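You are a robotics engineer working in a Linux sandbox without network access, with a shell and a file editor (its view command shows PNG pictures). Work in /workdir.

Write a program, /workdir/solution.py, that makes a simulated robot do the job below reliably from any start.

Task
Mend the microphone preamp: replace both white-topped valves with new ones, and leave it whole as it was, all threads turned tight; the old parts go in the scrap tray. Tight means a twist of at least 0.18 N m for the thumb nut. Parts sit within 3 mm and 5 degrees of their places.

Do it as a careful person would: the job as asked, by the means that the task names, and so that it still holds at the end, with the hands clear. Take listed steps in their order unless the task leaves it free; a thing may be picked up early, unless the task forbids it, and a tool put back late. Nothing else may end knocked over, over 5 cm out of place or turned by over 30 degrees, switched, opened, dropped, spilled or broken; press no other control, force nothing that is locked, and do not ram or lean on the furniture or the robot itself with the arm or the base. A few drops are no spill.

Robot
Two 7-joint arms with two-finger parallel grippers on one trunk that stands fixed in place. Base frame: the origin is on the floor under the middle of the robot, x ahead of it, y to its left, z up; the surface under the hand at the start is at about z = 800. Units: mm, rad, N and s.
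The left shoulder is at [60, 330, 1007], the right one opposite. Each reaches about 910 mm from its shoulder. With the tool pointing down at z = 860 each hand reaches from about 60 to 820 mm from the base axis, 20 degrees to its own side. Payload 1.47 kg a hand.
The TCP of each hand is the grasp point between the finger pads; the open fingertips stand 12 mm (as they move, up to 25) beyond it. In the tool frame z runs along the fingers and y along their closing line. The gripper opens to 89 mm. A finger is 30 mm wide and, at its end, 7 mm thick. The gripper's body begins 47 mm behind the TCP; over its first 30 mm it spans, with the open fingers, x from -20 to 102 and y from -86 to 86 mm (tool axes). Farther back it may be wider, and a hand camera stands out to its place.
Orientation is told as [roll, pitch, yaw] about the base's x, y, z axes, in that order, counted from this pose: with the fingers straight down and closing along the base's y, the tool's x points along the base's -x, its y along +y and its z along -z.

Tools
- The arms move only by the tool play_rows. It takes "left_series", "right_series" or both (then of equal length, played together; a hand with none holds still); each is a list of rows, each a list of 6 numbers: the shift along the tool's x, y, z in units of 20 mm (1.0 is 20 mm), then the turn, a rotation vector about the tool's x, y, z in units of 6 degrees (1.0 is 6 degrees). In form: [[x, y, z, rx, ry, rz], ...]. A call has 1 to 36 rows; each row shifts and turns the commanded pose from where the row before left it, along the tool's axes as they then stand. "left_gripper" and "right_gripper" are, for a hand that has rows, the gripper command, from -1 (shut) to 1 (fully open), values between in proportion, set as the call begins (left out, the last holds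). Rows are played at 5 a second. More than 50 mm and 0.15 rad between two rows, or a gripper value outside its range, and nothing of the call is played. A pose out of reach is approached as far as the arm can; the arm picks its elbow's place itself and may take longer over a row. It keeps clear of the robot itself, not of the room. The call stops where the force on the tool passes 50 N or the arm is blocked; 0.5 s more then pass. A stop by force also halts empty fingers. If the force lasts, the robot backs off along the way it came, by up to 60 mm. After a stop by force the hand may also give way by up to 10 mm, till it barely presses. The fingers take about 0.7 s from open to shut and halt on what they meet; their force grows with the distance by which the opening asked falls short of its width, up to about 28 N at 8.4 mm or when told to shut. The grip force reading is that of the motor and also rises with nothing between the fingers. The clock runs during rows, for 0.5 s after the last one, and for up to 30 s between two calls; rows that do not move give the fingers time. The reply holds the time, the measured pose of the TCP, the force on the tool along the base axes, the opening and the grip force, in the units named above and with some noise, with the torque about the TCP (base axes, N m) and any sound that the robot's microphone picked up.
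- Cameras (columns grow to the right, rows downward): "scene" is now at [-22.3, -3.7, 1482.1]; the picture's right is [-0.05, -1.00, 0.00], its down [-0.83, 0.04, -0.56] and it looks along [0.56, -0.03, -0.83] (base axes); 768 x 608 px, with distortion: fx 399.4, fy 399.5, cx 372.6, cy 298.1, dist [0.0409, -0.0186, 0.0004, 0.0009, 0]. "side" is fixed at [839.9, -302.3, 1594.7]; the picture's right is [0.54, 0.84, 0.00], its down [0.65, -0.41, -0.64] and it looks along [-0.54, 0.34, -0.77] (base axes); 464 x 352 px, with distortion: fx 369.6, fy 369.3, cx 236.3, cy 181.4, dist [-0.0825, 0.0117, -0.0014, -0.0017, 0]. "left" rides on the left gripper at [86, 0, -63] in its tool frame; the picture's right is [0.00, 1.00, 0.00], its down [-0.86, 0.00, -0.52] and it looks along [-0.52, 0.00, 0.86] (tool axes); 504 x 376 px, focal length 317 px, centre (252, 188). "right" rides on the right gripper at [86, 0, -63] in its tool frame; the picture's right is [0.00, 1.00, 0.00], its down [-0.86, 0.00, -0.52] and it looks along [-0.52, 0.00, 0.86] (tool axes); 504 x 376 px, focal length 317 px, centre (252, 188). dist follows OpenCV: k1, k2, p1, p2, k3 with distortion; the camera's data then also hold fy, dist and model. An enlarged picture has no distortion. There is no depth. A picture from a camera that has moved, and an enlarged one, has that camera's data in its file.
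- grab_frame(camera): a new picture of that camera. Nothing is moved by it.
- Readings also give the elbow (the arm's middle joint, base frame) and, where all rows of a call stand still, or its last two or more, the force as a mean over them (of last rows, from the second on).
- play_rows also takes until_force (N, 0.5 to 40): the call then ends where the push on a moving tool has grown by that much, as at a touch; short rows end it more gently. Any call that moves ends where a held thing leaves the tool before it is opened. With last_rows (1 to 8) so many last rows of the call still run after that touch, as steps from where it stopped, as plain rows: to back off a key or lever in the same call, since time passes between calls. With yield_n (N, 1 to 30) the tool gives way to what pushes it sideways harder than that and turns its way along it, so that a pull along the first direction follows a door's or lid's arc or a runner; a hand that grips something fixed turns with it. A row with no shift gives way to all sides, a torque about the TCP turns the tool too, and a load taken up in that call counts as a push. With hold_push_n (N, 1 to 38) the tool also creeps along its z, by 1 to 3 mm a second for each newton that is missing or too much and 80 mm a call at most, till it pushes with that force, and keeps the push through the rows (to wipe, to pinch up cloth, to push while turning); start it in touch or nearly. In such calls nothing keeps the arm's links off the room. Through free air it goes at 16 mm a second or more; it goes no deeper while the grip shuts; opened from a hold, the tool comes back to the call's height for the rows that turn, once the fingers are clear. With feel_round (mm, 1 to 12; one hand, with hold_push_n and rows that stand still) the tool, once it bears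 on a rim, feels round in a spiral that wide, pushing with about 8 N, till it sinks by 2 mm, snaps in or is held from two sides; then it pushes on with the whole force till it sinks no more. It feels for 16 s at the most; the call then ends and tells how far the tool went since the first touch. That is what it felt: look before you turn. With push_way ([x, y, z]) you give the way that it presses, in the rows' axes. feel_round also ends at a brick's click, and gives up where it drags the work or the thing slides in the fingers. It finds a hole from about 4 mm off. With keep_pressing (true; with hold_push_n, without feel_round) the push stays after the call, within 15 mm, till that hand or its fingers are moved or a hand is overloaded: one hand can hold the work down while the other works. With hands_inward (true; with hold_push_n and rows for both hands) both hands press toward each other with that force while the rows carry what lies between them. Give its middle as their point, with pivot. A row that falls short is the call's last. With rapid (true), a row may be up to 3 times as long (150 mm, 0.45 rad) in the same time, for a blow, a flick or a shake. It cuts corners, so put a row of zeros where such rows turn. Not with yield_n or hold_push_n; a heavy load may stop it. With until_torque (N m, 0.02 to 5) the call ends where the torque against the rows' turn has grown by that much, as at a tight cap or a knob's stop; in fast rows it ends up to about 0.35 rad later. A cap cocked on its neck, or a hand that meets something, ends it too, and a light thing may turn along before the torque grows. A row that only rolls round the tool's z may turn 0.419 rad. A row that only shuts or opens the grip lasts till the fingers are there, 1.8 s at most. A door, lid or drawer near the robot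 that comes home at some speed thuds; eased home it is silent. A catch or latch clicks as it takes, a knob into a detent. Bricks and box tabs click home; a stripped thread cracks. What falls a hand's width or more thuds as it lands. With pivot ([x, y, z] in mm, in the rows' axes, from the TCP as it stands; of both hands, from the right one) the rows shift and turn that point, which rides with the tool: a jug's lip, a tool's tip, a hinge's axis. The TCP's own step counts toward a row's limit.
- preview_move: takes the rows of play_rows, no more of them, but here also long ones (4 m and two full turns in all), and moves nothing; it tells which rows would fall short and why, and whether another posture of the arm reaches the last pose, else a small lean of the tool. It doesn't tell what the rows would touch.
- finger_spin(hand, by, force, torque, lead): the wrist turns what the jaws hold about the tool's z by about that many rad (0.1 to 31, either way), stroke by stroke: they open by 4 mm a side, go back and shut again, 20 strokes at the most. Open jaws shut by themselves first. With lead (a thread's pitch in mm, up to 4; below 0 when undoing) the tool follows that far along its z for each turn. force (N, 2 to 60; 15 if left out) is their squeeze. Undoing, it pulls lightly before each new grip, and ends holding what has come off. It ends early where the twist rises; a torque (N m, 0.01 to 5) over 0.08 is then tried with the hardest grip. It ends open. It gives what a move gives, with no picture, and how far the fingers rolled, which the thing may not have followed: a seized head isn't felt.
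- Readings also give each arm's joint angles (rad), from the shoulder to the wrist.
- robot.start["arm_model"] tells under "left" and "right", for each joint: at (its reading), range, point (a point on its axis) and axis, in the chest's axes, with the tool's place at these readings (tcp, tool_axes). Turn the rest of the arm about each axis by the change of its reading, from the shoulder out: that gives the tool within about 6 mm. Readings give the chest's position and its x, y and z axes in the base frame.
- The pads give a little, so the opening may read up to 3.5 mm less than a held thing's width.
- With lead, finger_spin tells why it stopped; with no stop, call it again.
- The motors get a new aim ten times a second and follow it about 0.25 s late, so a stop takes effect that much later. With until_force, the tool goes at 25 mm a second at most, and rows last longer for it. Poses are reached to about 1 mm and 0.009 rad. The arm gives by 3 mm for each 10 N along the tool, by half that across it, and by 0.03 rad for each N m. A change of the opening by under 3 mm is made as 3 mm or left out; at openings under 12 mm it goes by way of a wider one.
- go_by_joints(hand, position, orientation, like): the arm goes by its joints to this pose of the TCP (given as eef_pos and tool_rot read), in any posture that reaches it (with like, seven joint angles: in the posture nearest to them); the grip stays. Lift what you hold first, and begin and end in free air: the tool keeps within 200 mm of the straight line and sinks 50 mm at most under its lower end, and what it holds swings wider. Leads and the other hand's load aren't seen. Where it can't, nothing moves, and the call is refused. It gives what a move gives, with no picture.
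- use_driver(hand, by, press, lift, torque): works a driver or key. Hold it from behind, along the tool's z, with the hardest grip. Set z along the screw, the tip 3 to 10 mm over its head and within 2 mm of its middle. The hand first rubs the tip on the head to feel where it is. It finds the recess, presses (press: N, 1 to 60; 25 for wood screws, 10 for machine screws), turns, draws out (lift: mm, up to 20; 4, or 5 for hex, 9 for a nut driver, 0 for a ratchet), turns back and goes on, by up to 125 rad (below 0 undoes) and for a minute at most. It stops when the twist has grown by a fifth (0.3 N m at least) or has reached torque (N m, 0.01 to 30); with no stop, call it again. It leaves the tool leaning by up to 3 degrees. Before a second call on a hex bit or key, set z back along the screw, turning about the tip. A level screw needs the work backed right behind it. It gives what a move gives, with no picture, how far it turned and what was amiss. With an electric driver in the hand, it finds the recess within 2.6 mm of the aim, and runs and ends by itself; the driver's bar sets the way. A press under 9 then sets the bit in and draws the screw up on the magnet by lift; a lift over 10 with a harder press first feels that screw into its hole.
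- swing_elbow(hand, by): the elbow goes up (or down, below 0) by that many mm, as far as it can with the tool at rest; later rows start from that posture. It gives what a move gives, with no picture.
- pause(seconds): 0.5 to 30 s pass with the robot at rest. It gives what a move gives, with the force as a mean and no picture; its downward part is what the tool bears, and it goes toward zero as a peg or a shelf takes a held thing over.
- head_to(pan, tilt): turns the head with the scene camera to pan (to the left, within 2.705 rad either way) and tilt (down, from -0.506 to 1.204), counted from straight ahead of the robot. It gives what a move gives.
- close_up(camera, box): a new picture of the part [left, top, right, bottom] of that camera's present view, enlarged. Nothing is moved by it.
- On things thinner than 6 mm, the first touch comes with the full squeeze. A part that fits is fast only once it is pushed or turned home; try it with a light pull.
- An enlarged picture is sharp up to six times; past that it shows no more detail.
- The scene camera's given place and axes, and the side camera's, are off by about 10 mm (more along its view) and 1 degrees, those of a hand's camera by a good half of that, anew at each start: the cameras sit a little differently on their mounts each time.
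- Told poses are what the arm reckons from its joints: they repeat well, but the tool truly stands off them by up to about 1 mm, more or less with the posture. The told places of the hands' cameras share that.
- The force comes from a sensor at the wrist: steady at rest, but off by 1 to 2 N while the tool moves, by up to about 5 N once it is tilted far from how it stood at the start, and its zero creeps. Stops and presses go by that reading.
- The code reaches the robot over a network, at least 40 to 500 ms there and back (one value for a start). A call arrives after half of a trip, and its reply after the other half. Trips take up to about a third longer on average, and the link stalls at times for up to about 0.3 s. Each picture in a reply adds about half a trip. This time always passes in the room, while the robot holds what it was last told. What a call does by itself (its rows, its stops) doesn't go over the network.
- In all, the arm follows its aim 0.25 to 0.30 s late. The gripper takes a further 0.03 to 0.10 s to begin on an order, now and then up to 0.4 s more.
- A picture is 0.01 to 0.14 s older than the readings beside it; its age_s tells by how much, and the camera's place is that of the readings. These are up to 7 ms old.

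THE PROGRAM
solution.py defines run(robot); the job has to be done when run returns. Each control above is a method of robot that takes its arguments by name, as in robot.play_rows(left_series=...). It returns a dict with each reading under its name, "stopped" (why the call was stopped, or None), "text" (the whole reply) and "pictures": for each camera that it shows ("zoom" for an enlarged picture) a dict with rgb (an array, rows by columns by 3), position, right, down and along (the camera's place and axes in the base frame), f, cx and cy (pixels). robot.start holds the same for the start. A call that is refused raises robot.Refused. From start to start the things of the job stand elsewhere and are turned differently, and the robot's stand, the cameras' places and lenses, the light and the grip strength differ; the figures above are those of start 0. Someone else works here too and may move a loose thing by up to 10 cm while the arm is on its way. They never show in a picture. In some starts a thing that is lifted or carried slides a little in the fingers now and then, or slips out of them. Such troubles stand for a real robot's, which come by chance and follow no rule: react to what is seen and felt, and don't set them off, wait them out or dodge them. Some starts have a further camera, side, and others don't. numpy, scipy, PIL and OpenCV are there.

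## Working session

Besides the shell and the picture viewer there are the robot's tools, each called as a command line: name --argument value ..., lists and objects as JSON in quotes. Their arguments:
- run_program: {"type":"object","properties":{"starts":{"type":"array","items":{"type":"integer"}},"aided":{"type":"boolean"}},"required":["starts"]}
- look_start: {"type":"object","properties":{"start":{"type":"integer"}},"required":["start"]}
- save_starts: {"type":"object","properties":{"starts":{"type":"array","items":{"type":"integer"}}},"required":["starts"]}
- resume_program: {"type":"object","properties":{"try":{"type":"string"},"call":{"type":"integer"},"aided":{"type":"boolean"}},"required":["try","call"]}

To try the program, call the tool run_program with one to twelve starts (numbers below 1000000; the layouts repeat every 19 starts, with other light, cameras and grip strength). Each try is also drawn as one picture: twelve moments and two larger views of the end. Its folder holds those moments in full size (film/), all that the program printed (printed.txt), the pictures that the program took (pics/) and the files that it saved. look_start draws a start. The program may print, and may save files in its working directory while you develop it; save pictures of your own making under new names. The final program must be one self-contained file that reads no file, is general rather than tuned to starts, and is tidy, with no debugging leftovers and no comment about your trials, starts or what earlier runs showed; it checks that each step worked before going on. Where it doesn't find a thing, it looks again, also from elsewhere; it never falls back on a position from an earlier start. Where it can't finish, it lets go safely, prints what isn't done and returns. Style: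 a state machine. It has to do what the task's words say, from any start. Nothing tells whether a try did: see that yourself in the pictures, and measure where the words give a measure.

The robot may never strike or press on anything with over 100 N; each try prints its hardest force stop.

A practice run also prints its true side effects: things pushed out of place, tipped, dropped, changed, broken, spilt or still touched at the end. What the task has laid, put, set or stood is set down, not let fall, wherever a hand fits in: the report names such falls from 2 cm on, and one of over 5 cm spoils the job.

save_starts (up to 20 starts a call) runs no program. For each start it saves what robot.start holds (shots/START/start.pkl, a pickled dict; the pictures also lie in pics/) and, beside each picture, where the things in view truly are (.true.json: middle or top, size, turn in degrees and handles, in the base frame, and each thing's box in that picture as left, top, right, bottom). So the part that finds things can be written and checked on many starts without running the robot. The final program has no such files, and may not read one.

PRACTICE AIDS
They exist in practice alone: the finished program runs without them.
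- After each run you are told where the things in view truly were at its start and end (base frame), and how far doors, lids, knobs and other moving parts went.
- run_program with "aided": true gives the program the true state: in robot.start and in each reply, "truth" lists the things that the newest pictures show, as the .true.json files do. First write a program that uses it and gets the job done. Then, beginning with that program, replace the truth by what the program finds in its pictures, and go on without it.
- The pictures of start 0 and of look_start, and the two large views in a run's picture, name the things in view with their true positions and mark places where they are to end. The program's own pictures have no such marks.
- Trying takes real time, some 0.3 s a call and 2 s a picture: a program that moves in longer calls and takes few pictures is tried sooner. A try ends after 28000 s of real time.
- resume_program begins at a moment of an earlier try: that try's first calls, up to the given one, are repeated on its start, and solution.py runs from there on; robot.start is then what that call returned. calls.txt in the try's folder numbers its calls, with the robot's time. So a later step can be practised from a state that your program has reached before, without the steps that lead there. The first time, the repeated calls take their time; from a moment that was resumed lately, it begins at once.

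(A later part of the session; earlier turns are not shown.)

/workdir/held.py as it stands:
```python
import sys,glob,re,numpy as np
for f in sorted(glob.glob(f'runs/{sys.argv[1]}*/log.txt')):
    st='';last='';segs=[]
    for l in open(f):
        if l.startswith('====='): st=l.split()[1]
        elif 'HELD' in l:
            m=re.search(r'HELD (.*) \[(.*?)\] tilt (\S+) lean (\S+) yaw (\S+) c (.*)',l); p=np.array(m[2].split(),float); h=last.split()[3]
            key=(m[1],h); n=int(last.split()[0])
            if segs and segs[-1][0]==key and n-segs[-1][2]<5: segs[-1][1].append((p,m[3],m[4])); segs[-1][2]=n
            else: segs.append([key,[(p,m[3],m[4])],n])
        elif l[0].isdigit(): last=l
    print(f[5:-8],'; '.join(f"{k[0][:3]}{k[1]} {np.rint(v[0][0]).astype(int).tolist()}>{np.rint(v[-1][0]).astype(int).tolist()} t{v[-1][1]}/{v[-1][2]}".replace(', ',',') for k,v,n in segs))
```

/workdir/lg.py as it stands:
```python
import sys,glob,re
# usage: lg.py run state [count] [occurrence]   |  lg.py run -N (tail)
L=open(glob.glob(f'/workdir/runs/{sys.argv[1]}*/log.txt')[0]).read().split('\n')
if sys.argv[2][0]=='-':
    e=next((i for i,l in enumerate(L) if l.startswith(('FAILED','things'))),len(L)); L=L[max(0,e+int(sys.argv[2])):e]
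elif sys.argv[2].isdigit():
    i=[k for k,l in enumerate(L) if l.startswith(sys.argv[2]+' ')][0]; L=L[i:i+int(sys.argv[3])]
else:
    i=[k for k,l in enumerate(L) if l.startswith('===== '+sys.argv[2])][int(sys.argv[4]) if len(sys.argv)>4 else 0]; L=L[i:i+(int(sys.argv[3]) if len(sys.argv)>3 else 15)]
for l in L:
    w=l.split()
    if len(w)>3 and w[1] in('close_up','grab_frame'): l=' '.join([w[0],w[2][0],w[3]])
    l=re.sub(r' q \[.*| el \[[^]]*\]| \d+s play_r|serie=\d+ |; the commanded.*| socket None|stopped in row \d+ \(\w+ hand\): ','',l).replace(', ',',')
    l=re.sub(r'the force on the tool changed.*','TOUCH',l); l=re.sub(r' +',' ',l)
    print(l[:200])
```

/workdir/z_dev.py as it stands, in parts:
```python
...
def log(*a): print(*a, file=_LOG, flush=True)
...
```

run_program --starts '[53,54,55,56,57,58,59,60]' --aided true

```text
start 53: the program ran to its end; ended at 1107 s after 557 calls; force stops 0; side effects: none; picture: runs/022_start53/film.png
truly, at the start (base frame, mm): microphone preamp middle [409.0, -62.0, 869.0], turned 178.0 degrees; valve guard middle [410.0, -37.0, 889.0], turned 178.0 degrees; silver-topped valve middle [571.0, -72.0, 811.0], turned 37.0 degrees; silver-topped valve middle [580.0, 75.0, 811.0], turned -5.0 degrees; silver-topped valve middle [341.0, -35.0, 884.0], turned 178.0 degrees; thumb nut middle [410.0, -37.0, 934.0], turned 178.0 degrees; scrap tray top [355.0, 70.0, 803.0], turned 180.0 degrees; soldering iron middle [352.0, -302.0, 841.0], turned -90.0 degrees; circuit board middle [510.0, -220.0, 850.0], turned 180.0 degrees; soldering iron cord middle [297.0, -270.0, 809.0]; soldering iron rest middle [350.0, -300.0, 825.0], turned -90.0 degrees; circuit board holder middle [510.0, -220.0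, 823.0], turned 180.0 degrees; tip temperature knob middle [352.0, -451.0, 846.0], turned to 0.0 degrees (shut 0.0, open 270.0); scrap tray middle [355.0, 70.0, 815.0], turned 180.0 degrees; solder wire reel middle [540.0, -318.0, 831.0], turned -90.0 degrees; soldering station power switch middle [420.0, -449.0, 841.0], turned to -0.0 degrees (shut 0.0, open 48.0)
truly, at the end (base frame, mm): microphone preamp middle [409.0, -62.0, 869.0], turned 178.0 degrees; valve guard middle [719.0, 62.0, 837.0], turned 180.0 degrees; silver-topped valve middle [382.0, -36.0, 884.0], turned 164.0 degrees; silver-topped valve middle [437.0, -38.0, 884.0], turned 178.0 degrees; silver-topped valve middle [479.0, -39.0, 884.0], turned -167.0 degrees; silver-topped valve middle [341.0, -35.0, 884.0], turned 178.0 degrees; thumb nut middle [584.0, 0.0, 807.0], turned -61.0 degrees; white-topped valve middle [325.0, 63.0, 814.0], turned 120.0 degrees; white-topped valve middle [378.0, 72.0, 814.0], turned -2.0 degrees; scrap tray top [355.0, 70.0, 803.0], turned 180.0 degrees; soldering iron middle [352.0, -302.0, 841.0], turned -90.0 degrees; soldering iron cord middle [297.0, -270.0, 809.0]; soldering iron rest middle [350.0, -300.0, 825.0], turned -90.0 degrees; tip temperature knob middle [352.0, -451.0, 846.0], turned to 0.0 degrees (shut 0.0, open 270.0); soldering station power switch middle [420.0, -449.0, 841.0], turned to -0.0 degrees (shut 0.0, open 48.0); soldering station middle [380.0, -530.0, 857.0], turned 180.0 degrees
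truly, parts that move: tip temperature knob turns from 0 (shut) to 270 (open) degrees: 0 at the start, 0 to 0 on the way, 0 at the end; soldering station power switch turns from 0 (shut) to 48 (open) degrees: -0 at the start, -0 to -0 on the way, -0 at the end; lead tester test button slides from 0 (shut) to 3 (open) mm: -0 at the start, -0 to -0 on the way, -0 at the end
fetch_valve: the valve or something beside it stood in the fingers' way
fetch_valve: the valve or something beside it stood in the fingers' way
fetch_valve: the valve is not where it was
fetch_guard: no hand gets at the guard
fetch_guard: no hand gets at the guard
fetch_guard: no hand gets at the guard
fetch_guard: no hand gets at the guard
fetch_guard: no hand gets at the guard
fetch_guard: no hand gets at the guard
fetch_guard: no hand gets at the guard
Not done: the guard is not back on; the thumb nut is not back on and tight.

start 54: the program ran to its end; ended at 1340 s after 678 calls; force stops 0; side effects: none; picture: runs/022_start54/film.png
truly, at the start (base frame, mm): microphone preamp middle [565.0, -119.0, 869.0], turned 180.0 degrees; valve guard middle [565.0, -94.0, 889.0], turned 180.0 degrees; silver-topped valve middle [727.0, 88.0, 811.0], turned -22.0 degrees; silver-topped valve middle [633.0, 49.0, 810.0], turned 57.0 degrees; thumb nut middle [565.0, -94.0, 934.0], turned 180.0 degrees; scrap tray top [505.0, 20.0, 803.0], turned 180.0 degrees; soldering iron middle [502.0, -352.0, 841.0], turned -90.0 degrees; soldering iron cord middle [447.0, -320.0, 809.0]; soldering iron rest middle [500.0, -350.0, 825.0], turned -90.0 degrees; scrap tray middle [505.0, 20.0, 815.0], turned 180.0 degrees; circuit board middle [660.0, -270.0, 850.0], turned 180.0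 degrees; tip temperature knob middle [502.0, -501.0, 846.0], turned to 0.0 degrees (shut 0.0, open 270.0)
truly, at the end (base frame, mm): microphone preamp middle [565.0, -118.0, 869.0], turned -180.0 degrees; valve guard middle [566.0, -94.0, 889.0], turned -180.0 degrees; silver-topped valve middle [538.0, -94.0, 884.0], turned -179.0 degrees; silver-topped valve middle [634.0, -94.0, 884.0], turned -165.0 degrees; thumb nut middle [565.0, -94.0, 934.0], turned -31.0 degrees; white-topped valve middle [506.0, 16.0, 814.0], turned 180.0 degrees; white-topped valve middle [471.0, 15.0, 813.0], turned 3.0 degrees; scrap tray top [504.0, 20.0, 803.0], turned -180.0 degrees; soldering iron cord middle [447.0, -320.0, 809.0]; soldering iron middle [502.0, -352.0, 841.0], turned -90.0 degrees; soldering iron rest middle [500.0, -350.0, 825.0], turned -90.0 degrees
truly, parts that move: tip temperature knob turns from 0 (shut) to 270 (open) degrees: 0 at the start, 0 to 0 on the way, 0 at the end; lead tester test button slides from 0 (shut) to 3 (open) mm: -0 at the start, -0 to -0 on the way, -0 at the end; soldering station power switch turns from 0 (shut) to 48 (open) degrees: -0 at the start, -0 to -0 on the way, -0 at the end
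fit_guard: the guard did not find its seat
The preamp is mended.

start 55: the program ran to its end; ended at 1078 s after 491 calls; force stops 0; side effects: none; picture: runs/022_start55/film.png
truly, at the start (base frame, mm): microphone preamp middle [400.0, -12.0, 869.0], turned 178.0 degrees; valve guard middle [401.0, 12.0, 889.0], turned 178.0 degrees; silver-topped valve middle [615.0, 143.0, 811.0], turned 127.0 degrees; silver-topped valve middle [561.0, 24.0, 811.0], turned 72.0 degrees; thumb nut middle [401.0, 12.0, 934.0], turned 178.0 degrees; scrap tray top [355.0, 120.0, 803.0], turned 180.0 degrees; soldering iron middle [352.0, -252.0, 841.0], turned -90.0 degrees; circuit board middle [510.0, -170.0, 850.0], turned 180.0 degrees; scrap tray middle [355.0, 120.0, 815.0], turned 180.0 degrees; soldering iron rest middle [350.0, -250.0, 825.0], turned -90.0 degrees; soldering iron cord middle [297.0, -220.0, 809.0]; circuit board holder middle [510.0, -170.0, 823.0], turned 180.0 degrees; valve holder middle [548.0, 125.0, 808.0], turned 176.0 degrees; solder wire reel middle [540.0, -268.0, 831.0], turned -90.0 degrees; tip temperature knob middle [352.0, -401.0, 846.0], turned to 0.0 degrees (shut 0.0, open 270.0); soldering station power switch middle [420.0, -399.0, 841.0], turned to -0.0 degrees (shut 0.0, open 48.0)
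truly, at the end (base frame, mm): microphone preamp middle [400.0, -12.0, 869.0], turned 178.0 degrees; valve guard middle [401.0, 12.0, 889.0], turned 178.0 degrees; silver-topped valve middle [374.0, 13.0, 884.0], turned 180.0 degrees; silver-topped valve middle [469.0, 10.0, 884.0], turned 180.0 degrees; thumb nut middle [401.0, 12.0, 934.0], turned 137.0 degrees; white-topped valve middle [326.0, 109.0, 814.0], turned 121.0 degrees; white-topped valve middle [374.0, 111.0, 814.0], turned 145.0 degrees; scrap tray top [355.0, 120.0, 803.0], turned 180.0 degrees; soldering iron middle [352.0, -252.0, 841.0], turned -90.0 degrees; soldering iron cord middle [297.0, -220.0, 809.0]; soldering iron rest middle [350.0, -250.0, 825.0], turned -90.0 degrees; tip temperature knob middle [352.0, -401.0, 846.0], turned to 0.0 degrees (shut 0.0, open 270.0); soldering station power switch middle [420.0, -399.0, 841.0], turned to -0.0 degrees (shut 0.0, open 48.0); soldering station middle [380.0, -480.0, 857.0], turned 180.0 degrees; circuit board middle [510.0, -170.0, 850.0], turned 180.0 degrees; circuit board holder middle [510.0, -170.0, 823.0], turned 180.0 degrees
truly, parts that move: tip temperature knob turns from 0 (shut) to 270 (open) degrees: 0 at the start, 0 to 0 on the way, 0 at the end; soldering station power switch turns from 0 (shut) to 48 (open) degrees: -0 at the start, -0 to -0 on the way, -0 at the end; lead tester test button slides from 0 (shut) to 3 (open) mm: -0 at the start, -0 to -0 on the way, -0 at the end
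The preamp is mended.

start 56: the program ran to its end; ended at 1244 s after 576 calls; force stops 0; side effects: none; picture: runs/022_start56/film.png
truly, at the start (base frame, mm): microphone preamp middle [526.0, -126.0, 869.0], turned -176.0 degrees; valve guard middle [525.0, -102.0, 889.0], turned -176.0 degrees; silver-topped valve middle [553.0, 58.0, 811.0], turned 2.0 degrees; silver-topped valve middle [551.0, -100.0, 884.0], turned -176.0 degrees; silver-topped valve middle [654.0, -4.0, 810.0], turned -25.0 degrees; silver-topped valve middle [456.0, -107.0, 884.0], turned -176.0 degrees; thumb nut middle [525.0, -102.0, 934.0], turned -176.0 degrees; white-topped valve middle [498.0, -104.0, 884.0], turned -176.0 degrees; scrap tray top [405.0, 20.0, 803.0], turned 180.0 degrees; soldering iron middle [402.0, -352.0, 841.0], turned -90.0 degrees; scrap tray middle [405.0, 20.0, 815.0], turned 180.0 degrees; soldering iron cord middle [347.0, -320.0, 809.0]; circuit board middle [560.0, -270.0, 850.0], turned 180.0 degrees; soldering iron rest middle [400.0, -350.0, 825.0], turned -90.0 degrees
truly, at the end (base frame, mm): microphone preamp middle [526.0, -126.0, 869.0], turned -176.0 degrees; valve guard middle [525.0, -102.0, 889.0], turned -175.0 degrees; silver-topped valve middle [497.0, -104.0, 884.0], turned -176.0 degrees; silver-topped valve middle [593.0, -96.0, 884.0], turned -158.0 degrees; thumb nut middle [524.0, -102.0, 934.0], turned 154.0 degrees; white-topped valve middle [429.0, 14.0, 814.0], turned 0.0 degrees; white-topped valve middle [382.0, 24.0, 814.0], turned 0.0 degrees; scrap tray top [405.0, 20.0, 803.0], turned 180.0 degrees; soldering iron middle [402.0, -352.0, 841.0], turned -90.0 degrees; soldering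 iron cord middle [347.0, -320.0, 809.0]; soldering iron rest middle [400.0, -350.0, 825.0], turned -90.0 degrees; tip temperature knob middle [402.0, -501.0, 846.0], turned to 0.0 degrees (shut 0.0, open 270.0); soldering station power switch middle [470.0, -499.0, 841.0], turned to -0.0 degrees (shut 0.0, open 48.0); soldering station middle [430.0, -580.0, 857.0], turned 180.0 degrees; circuit board middle [560.0, -270.0, 850.0], turned 180.0 degrees; circuit board holder middle [560.0, -270.0, 823.0], turned 180.0 degrees
truly, parts that move: lead tester test button slides from 0 (shut) to 3 (open) mm: -0 at the start, -0 to -0 on the way, -0 at the end; tip temperature knob turns from 0 (shut) to 270 (open) degrees: 0 at the start, 0 to 0 on the way, 0 at the end; soldering station power switch turns from 0 (shut) to 48 (open) degrees: -0 at the start, -0 to -0 on the way, -0 at the end
fit_guard: the guard does not go down over the stud
The preamp is mended.

start 57: the program ran to its end; ended at 974 s after 504 calls; force stops 0; side effects: none; picture: runs/022_start57/film.png
truly, at the start (base frame, mm): microphone preamp middle [387.0, -68.0, 869.0], turned -180.0 degrees; valve guard middle [387.0, -44.0, 889.0], turned -180.0 degrees; silver-topped valve middle [485.0, 115.0, 811.0], turned 18.0 degrees; silver-topped valve middle [414.0, -44.0, 884.0], turned -180.0 degrees; silver-topped valve middle [657.0, 7.0, 811.0], turned -14.0 degrees; silver-topped valve middle [318.0, -44.0, 884.0], turned -180.0 degrees; thumb nut middle [387.0, -44.0, 934.0], turned -180.0 degrees; white-topped valve middle [456.0, -44.0, 884.0], turned -180.0 degrees; white-topped valve middle [360.0, -44.0, 884.0], turned -180.0 degrees; scrap tray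 top [355.0, 70.0, 803.0], turned 180.0 degrees; soldering iron middle [352.0, -302.0, 841.0], turned -90.0 degrees; circuit board middle [510.0, -220.0, 850.0], turned 180.0 degrees; soldering iron cord middle [297.0, -270.0, 809.0]; soldering iron rest middle [350.0, -300.0, 825.0], turned -90.0 degrees; circuit board holder middle [510.0, -220.0, 823.0], turned 180.0 degrees; scrap tray middle [355.0, 70.0, 815.0], turned 180.0 degrees
truly, at the end (base frame, mm): microphone preamp middle [387.0, -68.0, 869.0], turned -180.0 degrees; valve guard middle [387.0, -45.0, 889.0], turned 180.0 degrees; silver-topped valve middle [360.0, -44.0, 884.0], turned -180.0 degrees; silver-topped valve middle [456.0, -44.0, 884.0], turned 169.0 degrees; thumb nut middle [387.0, -44.0, 934.0], turned -2.0 degrees; white-topped valve middle [330.0, 63.0, 814.0], turned 1.0 degrees; white-topped valve middle [403.0, 68.0, 814.0], turned -1.0 degrees; scrap tray top [355.0, 69.0, 803.0], turned 180.0 degrees; soldering iron middle [352.0, -302.0, 841.0], turned -90.0 degrees; soldering iron cord middle [297.0, -270.0, 809.0]; soldering iron rest middle [350.0, -300.0, 825.0], turned -90.0 degrees; tip temperature knob middle [352.0, -451.0, 846.0], turned to 0.0 degrees (shut 0.0, open 270.0); soldering station power switch middle [420.0, -449.0, 841.0], turned to -0.0 degrees (shut 0.0, open 48.0); soldering station middle [380.0, -530.0, 857.0], turned 180.0 degrees; circuit board middle [510.0, -220.0, 850.0], turned 180.0 degrees; circuit board holder middle [510.0, -220.0, 823.0], turned 180.0 degrees
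truly, parts that move: tip temperature knob turns from 0 (shut) to 270 (open) degrees: 0 at the start, 0 to 0 on the way, 0 at the end; soldering station power switch turns from 0 (shut) to 48 (open) degrees: -0 at the start, -0 to -0 on the way, -0 at the end; lead tester test button slides from 0 (shut) to 3 (open) mm: -0 at the start, -0 to -0 on the way, -0 at the end
The preamp is mended.

start 58: the program ran to its end; ended at 1057 s after 515 calls; force stops 0; side effects: none; picture: runs/022_start58/film.png
truly, at the start (base frame, mm): microphone preamp middle [515.0, -119.0, 869.0], turned 180.0 degrees; valve guard middle [515.0, -94.0, 889.0], turned 180.0 degrees; silver-topped valve middle [670.0, -5.0, 811.0], turned -92.0 degrees; silver-topped valve middle [542.0, -94.0, 884.0], turned 180.0 degrees; silver-topped valve middle [567.0, -21.0, 811.0], turned -19.0 degrees; silver-topped valve middle [446.0, -94.0, 884.0], turned 180.0 degrees; thumb nut middle [515.0, -94.0, 934.0], turned 180.0 degrees; white-topped valve middle [584.0, -94.0, 884.0], turned 180.0 degrees; white-topped valve middle [488.0, -94.0, 884.0], turned 180.0 degrees; scrap tray top [455.0, 20.0, 803.0], turned 180.0 degrees; soldering iron middle [452.0, -352.0, 841.0], turned -90.0 degrees; soldering iron cord middle [397.0, -320.0, 809.0]; soldering iron rest middle [450.0, -350.0, 825.0], turned -90.0 degrees; circuit board middle [610.0, -270.0, 850.0], turned 180.0 degrees; tip temperature knob middle [452.0, -501.0, 846.0], turned to 0.0 degrees (shut 0.0, open 270.0); circuit board holder middle [610.0, -270.0, 823.0], turned 180.0 degrees
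truly, at the end (base frame, mm): microphone preamp middle [515.0, -119.0, 869.0], turned 180.0 degrees; valve guard middle [516.0, -94.0, 889.0], turned -180.0 degrees; silver-topped valve middle [488.0, -94.0, 884.0], turned -165.0 degrees; silver-topped valve middle [584.0, -94.0, 884.0], turned 180.0 degrees; thumb nut middle [515.0, -94.0, 934.0], turned -122.0 degrees; white-topped valve middle [454.0, 13.0, 814.0], turned 0.0 degrees; white-topped valve middle [493.0, 13.0, 814.0], turned 175.0 degrees; scrap tray top [456.0, 20.0, 803.0], turned 180.0 degrees; soldering iron cord middle [397.0, -320.0, 809.0]; soldering iron middle [452.0, -352.0, 841.0], turned -90.0 degrees; soldering iron rest middle [450.0, -350.0, 825.0], turned -90.0 degrees; tip temperature knob middle [452.0, -501.0, 846.0], turned to 0.0 degrees (shut 0.0, open 270.0); soldering station power switch middle [520.0, -499.0, 841.0], turned to -0.0 degrees (shut 0.0, open 48.0); soldering station middle [480.0, -580.0, 857.0], turned 180.0 degrees
truly, parts that move: tip temperature knob turns from 0 (shut) to 270 (open) degrees: 0 at the start, 0 to 0 on the way, 0 at the end; lead tester test button slides from 0 (shut) to 3 (open) mm: -0 at the start, -0 to -0 on the way, -0 at the end; soldering station power switch turns from 0 (shut) to 48 (open) degrees: -0 at the start, -0 to -0 on the way, -0 at the end
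The preamp is mended.

start 59: the program ran to its end; ended at 811 s after 259 calls; force stops 0; side effects: none; picture: runs/022_start59/film.png
truly, at the start (base frame, mm): microphone preamp middle [536.0, -29.0, 869.0], turned 177.0 degrees; valve guard middle [538.0, -4.0, 889.0], turned 177.0 degrees; silver-topped valve middle [393.0, 47.0, 811.0], turned 135.0 degrees; silver-topped valve middle [332.0, 44.0, 811.0], turned -172.0 degrees; thumb nut middle [538.0, -4.0, 934.0], turned 177.0 degrees; scrap tray top [415.0, 114.0, 803.0], turned -2.0 degrees; soldering iron middle [402.0, -252.0, 841.0], turned -90.0 degrees; soldering iron cord middle [347.0, -220.0, 809.0]; circuit board middle [560.0, -170.0, 850.0], turned 180.0 degrees; soldering iron rest middle [400.0, -250.0, 825.0], turned -90.0 degrees; scrap tray middle [415.0, 114.0, 815.0], turned -2.0 degrees; circuit board holder middle [560.0, -170.0, 823.0], turned 180.0 degrees; tip temperature knob middle [402.0, -401.0, 846.0], turned to 0.0 degrees (shut 0.0, open 270.0)
truly, at the end (base frame, mm): microphone preamp middle [536.0, -29.0, 869.0], turned 178.0 degrees; valve guard middle [689.0, 71.0, 837.0], turned 105.0 degrees; silver-topped valve middle [393.0, 47.0, 811.0], turned 135.0 degrees; silver-topped valve middle [564.0, -5.0, 884.0], turned 178.0 degrees; silver-topped valve middle [727.0, 160.0, 811.0], turned -90.0 degrees; silver-topped valve middle [468.0, -1.0, 884.0], turned 178.0 degrees; thumb nut middle [351.0, -41.0, 807.0], turned 166.0 degrees; white-topped valve middle [427.0, 120.0, 814.0], turned 158.0 degrees; white-topped valve middle [387.0, 115.0, 814.0], turned -2.0 degrees; scrap tray top [414.0, 114.0, 803.0], turned -2.0 degrees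; soldering iron middle [402.0, -252.0, 841.0], turned -90.0 degrees; soldering iron cord middle [347.0, -220.0, 809.0]; tip temperature knob middle [402.0, -401.0, 846.0], turned to 0.0 degrees (shut 0.0, open 270.0); soldering iron rest middle [400.0, -250.0, 825.0], turned -90.0 degrees; soldering station power switch middle [470.0, -399.0, 841.0], turned to -0.0 degrees (shut 0.0, open 48.0); soldering station middle [430.0, -480.0, 857.0], turned 180.0 degrees
truly, parts that move: tip temperature knob turns from 0 (shut) to 270 (open) degrees: 0 at the start, 0 to 0 on the way, 0 at the end; lead tester test button slides from 0 (shut) to 3 (open) mm: -0 at the start, -0 to -0 on the way, -0 at the end; soldering station power switch turns from 0 (shut) to 48 (open) degrees: -0 at the start, -0 to -0 on the way, -0 at the end
lay_aside: there is no room for the valve
lay_aside: there is no room for the valve
lay_aside: there is no room for the valve
lay_aside: there is no room for the valve
lay_aside: there is no room for the valve
lay_aside: there is no room for the valve
lay_aside: there is no room for the valve
Not done: the new valves are not both in their sockets; the guard is not back on; the thumb nut is not back on and tight.

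start 60: the program ran to its end; ended at 1046 s after 483 calls; force stops 0; side effects: none; picture: runs/022_start60/film.png
truly, at the start (base frame, mm): microphone preamp middle [490.0, -66.0, 869.0], turned -174.0 degrees; valve guard middle [488.0, -42.0, 889.0], turned -174.0 degrees; silver-topped valve middle [331.0, -32.0, 811.0], turned 83.0 degrees; silver-topped valve middle [514.0, -39.0, 884.0], turned -174.0 degrees; silver-topped valve middle [282.0, -88.0, 811.0], turned 51.0 degrees; silver-topped valve middle [419.0, -50.0, 884.0], turned -174.0 degrees; thumb nut middle [488.0, -42.0, 934.0], turned -174.0 degrees; white-topped valve middle [556.0, -34.0, 884.0], turned -174.0 degrees; white-topped valve middle [461.0, -45.0, 884.0], turned -174.0 degrees; scrap tray top [355.0, 70.0, 803.0], turned 180.0 degrees; soldering iron middle [352.0, -302.0, 841.0], turned -90.0 degrees; circuit board middle [510.0, -220.0, 850.0], turned 180.0 degrees; soldering iron cord middle [297.0, -270.0, 809.0]; soldering iron rest middle [350.0, -300.0, 825.0], turned -90.0 degrees; circuit board holder middle [510.0, -220.0, 823.0], turned 180.0 degrees; tip temperature knob middle [352.0, -451.0, 846.0], turned to 0.0 degrees (shut 0.0, open 270.0)
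truly, at the end (base frame, mm): microphone preamp middle [490.0, -66.0, 869.0], turned -173.0 degrees; valve guard middle [488.0, -41.0, 889.0], turned -174.0 degrees; silver-topped valve middle [460.0, -45.0, 884.0], turned -173.0 degrees; silver-topped valve middle [514.0, -39.0, 884.0], turned -173.0 degrees; silver-topped valve middle [556.0, -34.0, 884.0], turned 172.0 degrees; silver-topped valve middle [419.0, -50.0, 884.0], turned -173.0 degrees; thumb nut middle [487.0, -42.0, 934.0], turned -26.0 degrees; white-topped valve middle [379.0, 74.0, 814.0], turned -20.0 degrees; white-topped valve middle [331.0, 73.0, 814.0], turned 0.0 degrees; scrap tray top [355.0, 70.0, 803.0], turned 180.0 degrees; soldering iron middle [352.0, -302.0, 841.0], turned -90.0 degrees; soldering iron cord middle [297.0, -270.0, 809.0]; soldering iron rest middle [350.0, -300.0, 825.0], turned -90.0 degrees; tip temperature knob middle [352.0, -451.0, 846.0], turned to 0.0 degrees (shut 0.0, open 270.0); soldering station middle [380.0, -530.0, 857.0], turned 180.0 degrees; circuit board middle [510.0, -220.0, 850.0], turned 180.0 degrees
truly, parts that move: tip temperature knob turns from 0 (shut) to 270 (open) degrees: 0 at the start, 0 to 0 on the way, 0 at the end; lead tester test button slides from 0 (shut) to 3 (open) mm: -0 at the start, -0 to -0 on the way, -0 at the end; soldering station power switch turns from 0 (shut) to 48 (open) degrees: -0 at the start, -0 to -0 on the way, -0 at the end
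The preamp is mended.
```

```bash
cd /workdir && cat > st.py <<'EOF'
import sys,glob
for f in sorted(glob.glob(f'/workdir/runs/{sys.argv[1]}*/log.txt')):
    out=[]
    for l in open(f):
        if l.startswith('====='): w=l.split(); out.append(f'{w[1]} {w[3]}')
        elif l.startswith(('TROUBLE','BUG')): out.append('!'+l[8:40].strip())
    print(f.split('/')[-2],';'.join(out[int(sys.argv[2]) if len(sys.argv)>2 else 0:]))
EOF
python st.py 022_start53 8; python st.py 022_start59 8;  python held.py 022 | cut -c1-420; python lg.py 022_start54 fit_guard 75 | cut -c1-130 | awk '/HELD/{printf " %s", $0; next}{printf "\n%s",$0}' | sed 's/HELD guard//; s/ w 5[0-9.]*//; s/way=[^]]*]//' | cut -c1-170
```

```text
022_start53 pull 128;scrap 137;check_tray 162;pull 168;scrap 176;check_tray 199;fetch_valve 204;!the valve or something beside it;recover 215;inspect 217;survey 222;fetch_valve 243;!the valve or something beside it;recover 254;inspect 256;survey 261;fetch_valve 282;hand_over 292;insert 315;fetch_valve 365;!the valve is not where it was;recover 373;inspect 375;survey 379;fetch_valve 397;lay_aside 408;fetch_valve 430;hand_over 448;insert 468;inspect 547;fetch_guard 551;!no hand gets at the guard;recover 551;fetch_guard 553;!no hand gets at the guard;recover 553;fetch_guard 553;!no hand gets at the guard;recover 553;fetch_guard 553;!no hand gets at the guard;recover 553;fetch_guard 553;!no hand gets at the guard;recover 553;fetch_guard 553;!no hand gets at the guard;recover 553;fetch_guard 553;!no hand gets at the guard;give_up 553;finish 553
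022_start59 pull 148;scrap 156;check_tray 181;pull 187;scrap 195;check_tray 218;fetch_valve 223;lay_aside 235;!there is no room for the valve;recover 235;lay_aside 237;!there is no room for the valve;recover 237;lay_aside 237;!there is no room for the valve;recover 237;lay_aside 237;!there is no room for the valve;recover 237;lay_aside 237;!there is no room for the valve;recover 237;lay_aside 237;!there is no room for the valve;recover 237;lay_aside 237;!there is no room for the valve;give_up 237;finish 255
022_start53 nutl [0,0,21]>[0,0,20] t1/0; gual [-7,0,36]>[-8,0,37] t0/12; oldl [-2,0,24]>[-2,-1,24] t30/30; oldl [-2,0,24]>[-1,0,25] t38/38; vall [20,0,16]>[20,1,17] t40/40; uprr [0,1,25]>[1,-1,27] t3/1; vall [-6,0,36]>[-6,-1,36] t90/41; valr [23,0,17]>[22,0,17] t45/45; uprl [1,-1,23]>[1,0,23] t0/0
022_start54 nutl [-1,1,21]>[-1,1,20] t0/0; guar [-12,0,34]>[-12,0,33] t0/25; oldl [0,-1,24]>[-2,-1,24] t45/45; oldr [-1,0,24]>[-1,0,24] t45/45; vall [22,-1,18]>[20,-1,17] t45/45; uprr [3,1,25]>[2,0,26] t0/0; vall [14,-2,17]>[14,-1,18] t90/0; vall [-23,-1,17]>[-23,2,16] t45/45; uprr [1,0,21]>[0,0,21] t0/0; guar [-11,0,34]>[-14,0,39] t0/24; guar [-11,1,34]>[-11,0,34] t0/24; nutl [0,0,21]>[0,-1,21] t0/0
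022_start55 nutl [-1,-1,21]>[-2,-1,20] t1/0; guar [-12,0,33]>[-12,0,33] t0/24; oldl [-2,1,24]>[-1,1,24] t38/38; oldl [-1,1,24]>[-1,1,26] t38/38; vall [21,-1,24]>[24,1,26] t50/50; uprr [1,1,23]>[1,0,22] t0/1; vall [20,-1,16]>[23,0,16] t40/40; uprr [2,0,22]>[1,0,22] t0/0; gual [-13,1,34]>[-14,0,35] t0/24; nutl [-1,1,21]>[-1,1,21] t0/0
022_start56 nutl [0,0,23]>[-1,0,22] t0/0; guar [-8,0,35]>[-6,-1,35] t0/12; oldl [-1,-1,25]>[-2,0,25] t45/45; oldr [-2,-1,24]>[0,1,24] t45/45; vall [21,-1,17]>[20,0,17] t45/45; uprr [0,1,26]>[-1,0,26] t0/1; vall [21,0,20]>[20,0,20] t45/45; uprr [0,1,26]>[-1,-1,25] t0/1; guar [-6,0,36]>[-6,-1,36] t0/12; guar [-6,-1,36]>[-7,0,35] t0/12; nutl [-1,0,22]>[-1,-1,21] t0/0
022_start57 nutl [0,0,23]>[0,0,23] t1/0; gual [1,0,36]>[0,-1,42] t0/0; oldl [-1,0,24]>[0,0,24] t29/30; oldr [1,0,25]>[1,0,25] t45/45; vall [23,-1,16]>[23,0,16] t45/45; uprr [2,-1,22]>[2,-1,23] t1/1; vall [-14,0,16]>[-14,0,17] t90/0; vall [21,-1,16]>[22,0,17] t45/45; uprr [1,-1,24]>[2,-1,24] t0/1; gual [0,0,36]>[0,0,36] t0/0; nutl [-1,0,21]>[-1,0,21] t0/0
022_start58 nutl [1,0,21]>[1,0,22] t1/0; guar [-7,0,36]>[-6,0,36] t0/12; oldl [1,0,25]>[0,0,24] t45/45; oldl [1,0,23]>[0,0,23] t45/45; valr [-15,0,16]>[-15,1,16] t90/0; vall [21,0,24]>[21,0,23] t50/50; uprr [0,0,24]>[0,0,24] t0/0; vall [23,0,17]>[23,0,17] t45/45; uprr [0,0,22]>[0,0,22] t0/0; guar [-5,1,37]>[-5,1,37] t0/12; nutl [1,-1,20]>[1,1,20] t1/0
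022_start59 nutl [-1,-1,29]>[-2,0,28] t0/0; gual [0,-1,35]>[-1,0,35] t0/0; oldl [1,1,25]>[1,0,24] t45/45; oldl [0,1,25]>[0,0,24] t45/45; vall [-9,-1,17]>[-10,0,17] t90/0
022_start60 nutl [2,-1,22]>[2,-1,22] t0/0; gual [0,0,37]>[1,0,36] t0/0; oldl [0,0,25]>[0,-1,24] t45/45; oldl [-1,-1,25]>[0,-1,23] t45/45; vall [20,0,16]>[19,1,17] t41/40; uprr [1,-1,24]>[1,-1,24] t1/1; vall [17,0,18]>[18,0,17] t40/40; uprr [0,0,28]>[1,-1,28] t0/0; gual [2,1,36]>[1,-1,36] t0/0; nutl [0,0,21]>[1,0,21] t0/0

===== fit_guard call 464 ssss
465 r [798.5,-113.4,1033.2] F [0.0,0.2,-1.8]    [-11.9 -0.7 34.6] tilt 4 lean 28 yaw 0 c [804.0,-112.0,997.0]
467 r [621.9,-98.7,1032.7] F [0.0,0.2,-1.6]    [-12.3 -0.5 35.9] tilt 1 lean 25 yaw 0 c [626.0,-98.0,995.0]
469 r [563.1,-93.9,1023.2] F [-0.1,0.0,-1.5]    [-13. 0.1 36. ] tilt 0 lean 24 yaw 1 c [566.0,-94.0,985.0]
471 r [563.0,-93.6,995.1] F [-0.1,0.0,-1.6]    [-12.7 -0.6 36. ] tilt 0 lean 24 yaw 0 c [566.0,-93.0,957.0]
473 r force=4.0 [562.6,-93.6,949.9] F [-0.1,-0.1,-1.5]    [-12.2 -0.6 36. ] tilt 0 lean 24 yaw 0 c [566.0,-93.0,912.0]
475 r [562.6,-93.5,950.2] F [-0.2,-0.1,-1.6]    [-12.4 -0.5 36.3] tilt 0 lean 24 yaw 0 c [566.0,-93.0,912.0]
477 r [562.6,-94.4,949.9] F [-0.1,0.1,-1.7]    [-12.6 -0.3 36.9] tilt 0 lean 24 yaw 0 c [566.0,-94.0,911.0]
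479 r force=2.5 [562.0,-94.3,935.6] F [-1.8,0.1,-2.2] TOUCH   [-13.7 -0.3 40.5] tilt 1 lean 24 yaw 0 c [566.0,-94.0,893.0]
481 r force=2.5 [562.2,-94.8,933.0] F [-1.4,0.5,-1.2] TOUCH   [-13.9 0.2 40.9] tilt 1 lean 24 yaw 0 c [566.0,-95.0,890.0]
483 r force=2.5 [562.2,-94.7,932.9] F [-0.5,0.3,0.4] TOUCH   [-13.9 -0.7 40.8] tilt 0 lean 24 yaw 0 c [566.0,-94.0,890.0]
485 r [562.1,-94.7,934.2] F [-2.5,-0.1,-2.4]    [-13.5 0.3 40.2] tilt 1 lean 24 yaw 0 c [566.0,-95.0,892.0]
487 r [562.1,-94.6,934.3] F [-2.6,0.0,-2.5]    [-13.6 0.4 40.3] tilt 1 lean 24 yaw 0 c [566.0,-95.0,892.0]
489 r [562.5,-93.7,935.5] F [-2.9,-0.1,-2.3]    [-14. 0.3 40.3] tilt 0 lean 24 yaw 0 c [566.0,-94.0,893.0]
491 r force=2.5 [562.6,-94.0,932.3] F [-0.4,0.5,-0.1] TOUCH   [-14.1 -0. 40. ] tilt 0 lean 24 yaw 0 c [566.0,-94.0,890.0]
493 r force=2.5 [562.1,-94.9,931.7] F [0.0,0.4,0.7] TOUCH   [-14.2 0.1 39.3] tilt 0 lean 24 yaw 0 c [565.0,-95.0,890.0]
495 r n=4  [562.8,-94.7,931.6] F [-0.3,-0.5,1.8]    [-14.6 0.3 40.1] tilt 0 lean 24 yaw 0 c [566.0,-95.0,889.0]
497 r [562.9,-94.7,933.9] F [-0.1,0.3,-1.9]    [-14.3 0.3 39.5] tilt 0 lean 24 yaw 0 c [566.0,-95.0,892.0]
499 r [563.3,-94.1,933.5] F [-2.4,0.2,-2.2]    [-14.8 -0.1 39.9] tilt 0 lean 24 yaw 0 c [566.0,-94.0,891.0]
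501 r [563.3,-94.0,934.6] F [-8.6,-0.4,-2.8]    [-14.6 -0.1 40.1] tilt 1 lean 24 yaw 0 c [566.0,-94.0,892.0]
503 r force=2.5 [563.3,-94.0,934.6] F [-4.7,-0.2,-0.7] TOUCH   [-14.8 0. 40. ] tilt 1 lean 24 yaw 0 c [566.0,-94.0,892.0]
505 r force=2.5 [563.3,-94.0,934.6] F [-4.3,0.0,-2.1] TOUCH   [-14.7 -0.1 40.1] tilt 1 lean 24 yaw 0 c [566.0,-94.0,892.0]
507 r n=4  [563.4,-94.0,932.4] F [-8.0,0.7,3.3]    [-14.8 0. 39.8] tilt 0 lean 24 yaw 0 c [566.0,-94.0,890.0]
509 r [563.4,-94.0,932.4] F [-7.4,-0.4,0.3]    [-14.8 0. 39.8] tilt 0 lean 24 yaw 0 c [566.0,-94.0,890.0]
511 r [563.4,-94.6,933.7] F [-5.2,0.7,-3.0]    [-14.8 -0.6 40.1] tilt 1 lean 24 yaw 0 c [566.0,-94.0,891.0]
513 r [562.5,-95.3,934.5] F [0.3,1.2,-1.5]    [-15. -0.2 39.8] tilt 0 lean 24 yaw 0 c [565.0,-95.0,892.0]
515 r [560.8,-95.0,936.0] F [4.9,0.6,-1.5]    [-14.4 0. 39.6] tilt 0 lean 24 yaw 0 c [564.0,-95.0,894.0]
517 r force=2.5 [560.8,-95.0,936.0] F [3.7,0.4,-0.7] TOUCH   [-14.4 0.1 39.6] tilt 0 lean 24 yaw 0 c [564.0,-95.0,894.0]
519 r force=2.5 [560.8,-95.0,935.9] F [3.1,0.2,-1.0] TOUCH   [-14.3 0.1 39.5] tilt 0 lean 24 yaw 0 c [564.0,-95.0,894.0]
521 r n=4  [561.1,-95.1,931.7] F [4.9,0.7,2.9]    [-14.4 -0.1 39.2] tilt 0 lean 24 yaw 0 c [564.0,-95.0,890.0]
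523 r [561.1,-95.1,931.7] F [3.8,0.7,0.5]    [-14.4 -0.1 39.2] tilt 0 lean 24 yaw 0 c [564.0,-95.0,890.0]
525 r [560.6,-95.1,933.6] F [4.9,0.6,-3.1]    [-14.4 -0.1 40.2] tilt 0 lean 24 yaw 0 c [564.0,-95.0,891.0]
527 r [560.9,-92.9,933.7] F [0.6,0.1,-1.9]    [-14.1 -0.1 39.4] tilt 0 lean 24 yaw 0 c [564.0,-93.0,892.0]
529 r [562.4,-93.0,936.5] F [0.4,-1.4,-1.0]    [-14. 0.1 40.3] tilt 0 lean 24 yaw 0 c [566.0,-93.0,894.0]
531 r force=2.5 [562.1,-93.2,932.8] F [0.2,-0.7,-1.8] TOUCH   [-14.3 -0.3 39.4] tilt 0 lean 24 yaw 0 c [565.0,-93.0,891.0]
533 r force=2.5 [562.8,-93.2,931.6] F [-0.2,-0.6,-0.7] TOUCH   [-14. -0.3 39.3] tilt 0 lean 24 yaw 0 c [566.0,-93.0,890.0]
535 r force=2.5 [561.6,-93.3,931.7] F [-0.4,-1.0,-0.2] TOUCH   [-13.9 -0.3 39.4] tilt 0 lean 24 yaw 0 c [565.0,-93.0,890.0]
537 r n=4  [561.6,-93.3,931.6] F [-1.2,-2.4,2.9]    [-14. -0.3 39.3] tilt 0 lean 24 yaw 0 c [565.0,-93.0,890.0]
```

```bash
cd /workdir; ls; wc -l src/*.py; cat build.sh; ls runs | tail -20
```

```text
benches.pkl
build.sh
dev.py
ed.py
ex_elbow.py
ex_shelf.py
ex_survey.py
held.py
lg.py
lib0.py
lib1.py
lib2.py
log.txt
lying.pkl
maps.py
mkb.py
mont.py
old
ortho.py
pics
plan.py
runs
shots
solution.py
src
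st.py
start0
summ.py
t.py
t10.py
t2.py
t3.py
t4.py
t5.py
t6.py
t7.py
t8.py
t9.py
t_nut.py
v
z_dev.py
  247 src/a_base.py
  302 src/b_see.py
  294 src/c_hand.py
  170 src/d_bench.py
  406 src/e_work.py
  520 src/f_job.py
 1939 total
#!/bin/sh
cd /workdir
if [ "$1" = final ]; then cat src/[a-g]_*.py > solution.py; else cat src/[a-g]_*.py z_dev.py > solution.py; fi
python -c "import solution"
018_start44
018_start45
018_start46
018_start48
018_start49
018_start50
018_start51
019_start44
020_start52
020_start53
020_start58
021_start52
022_start53
022_start54
022_start55
022_start56
022_start57
022_start58
022_start59
022_start60
```

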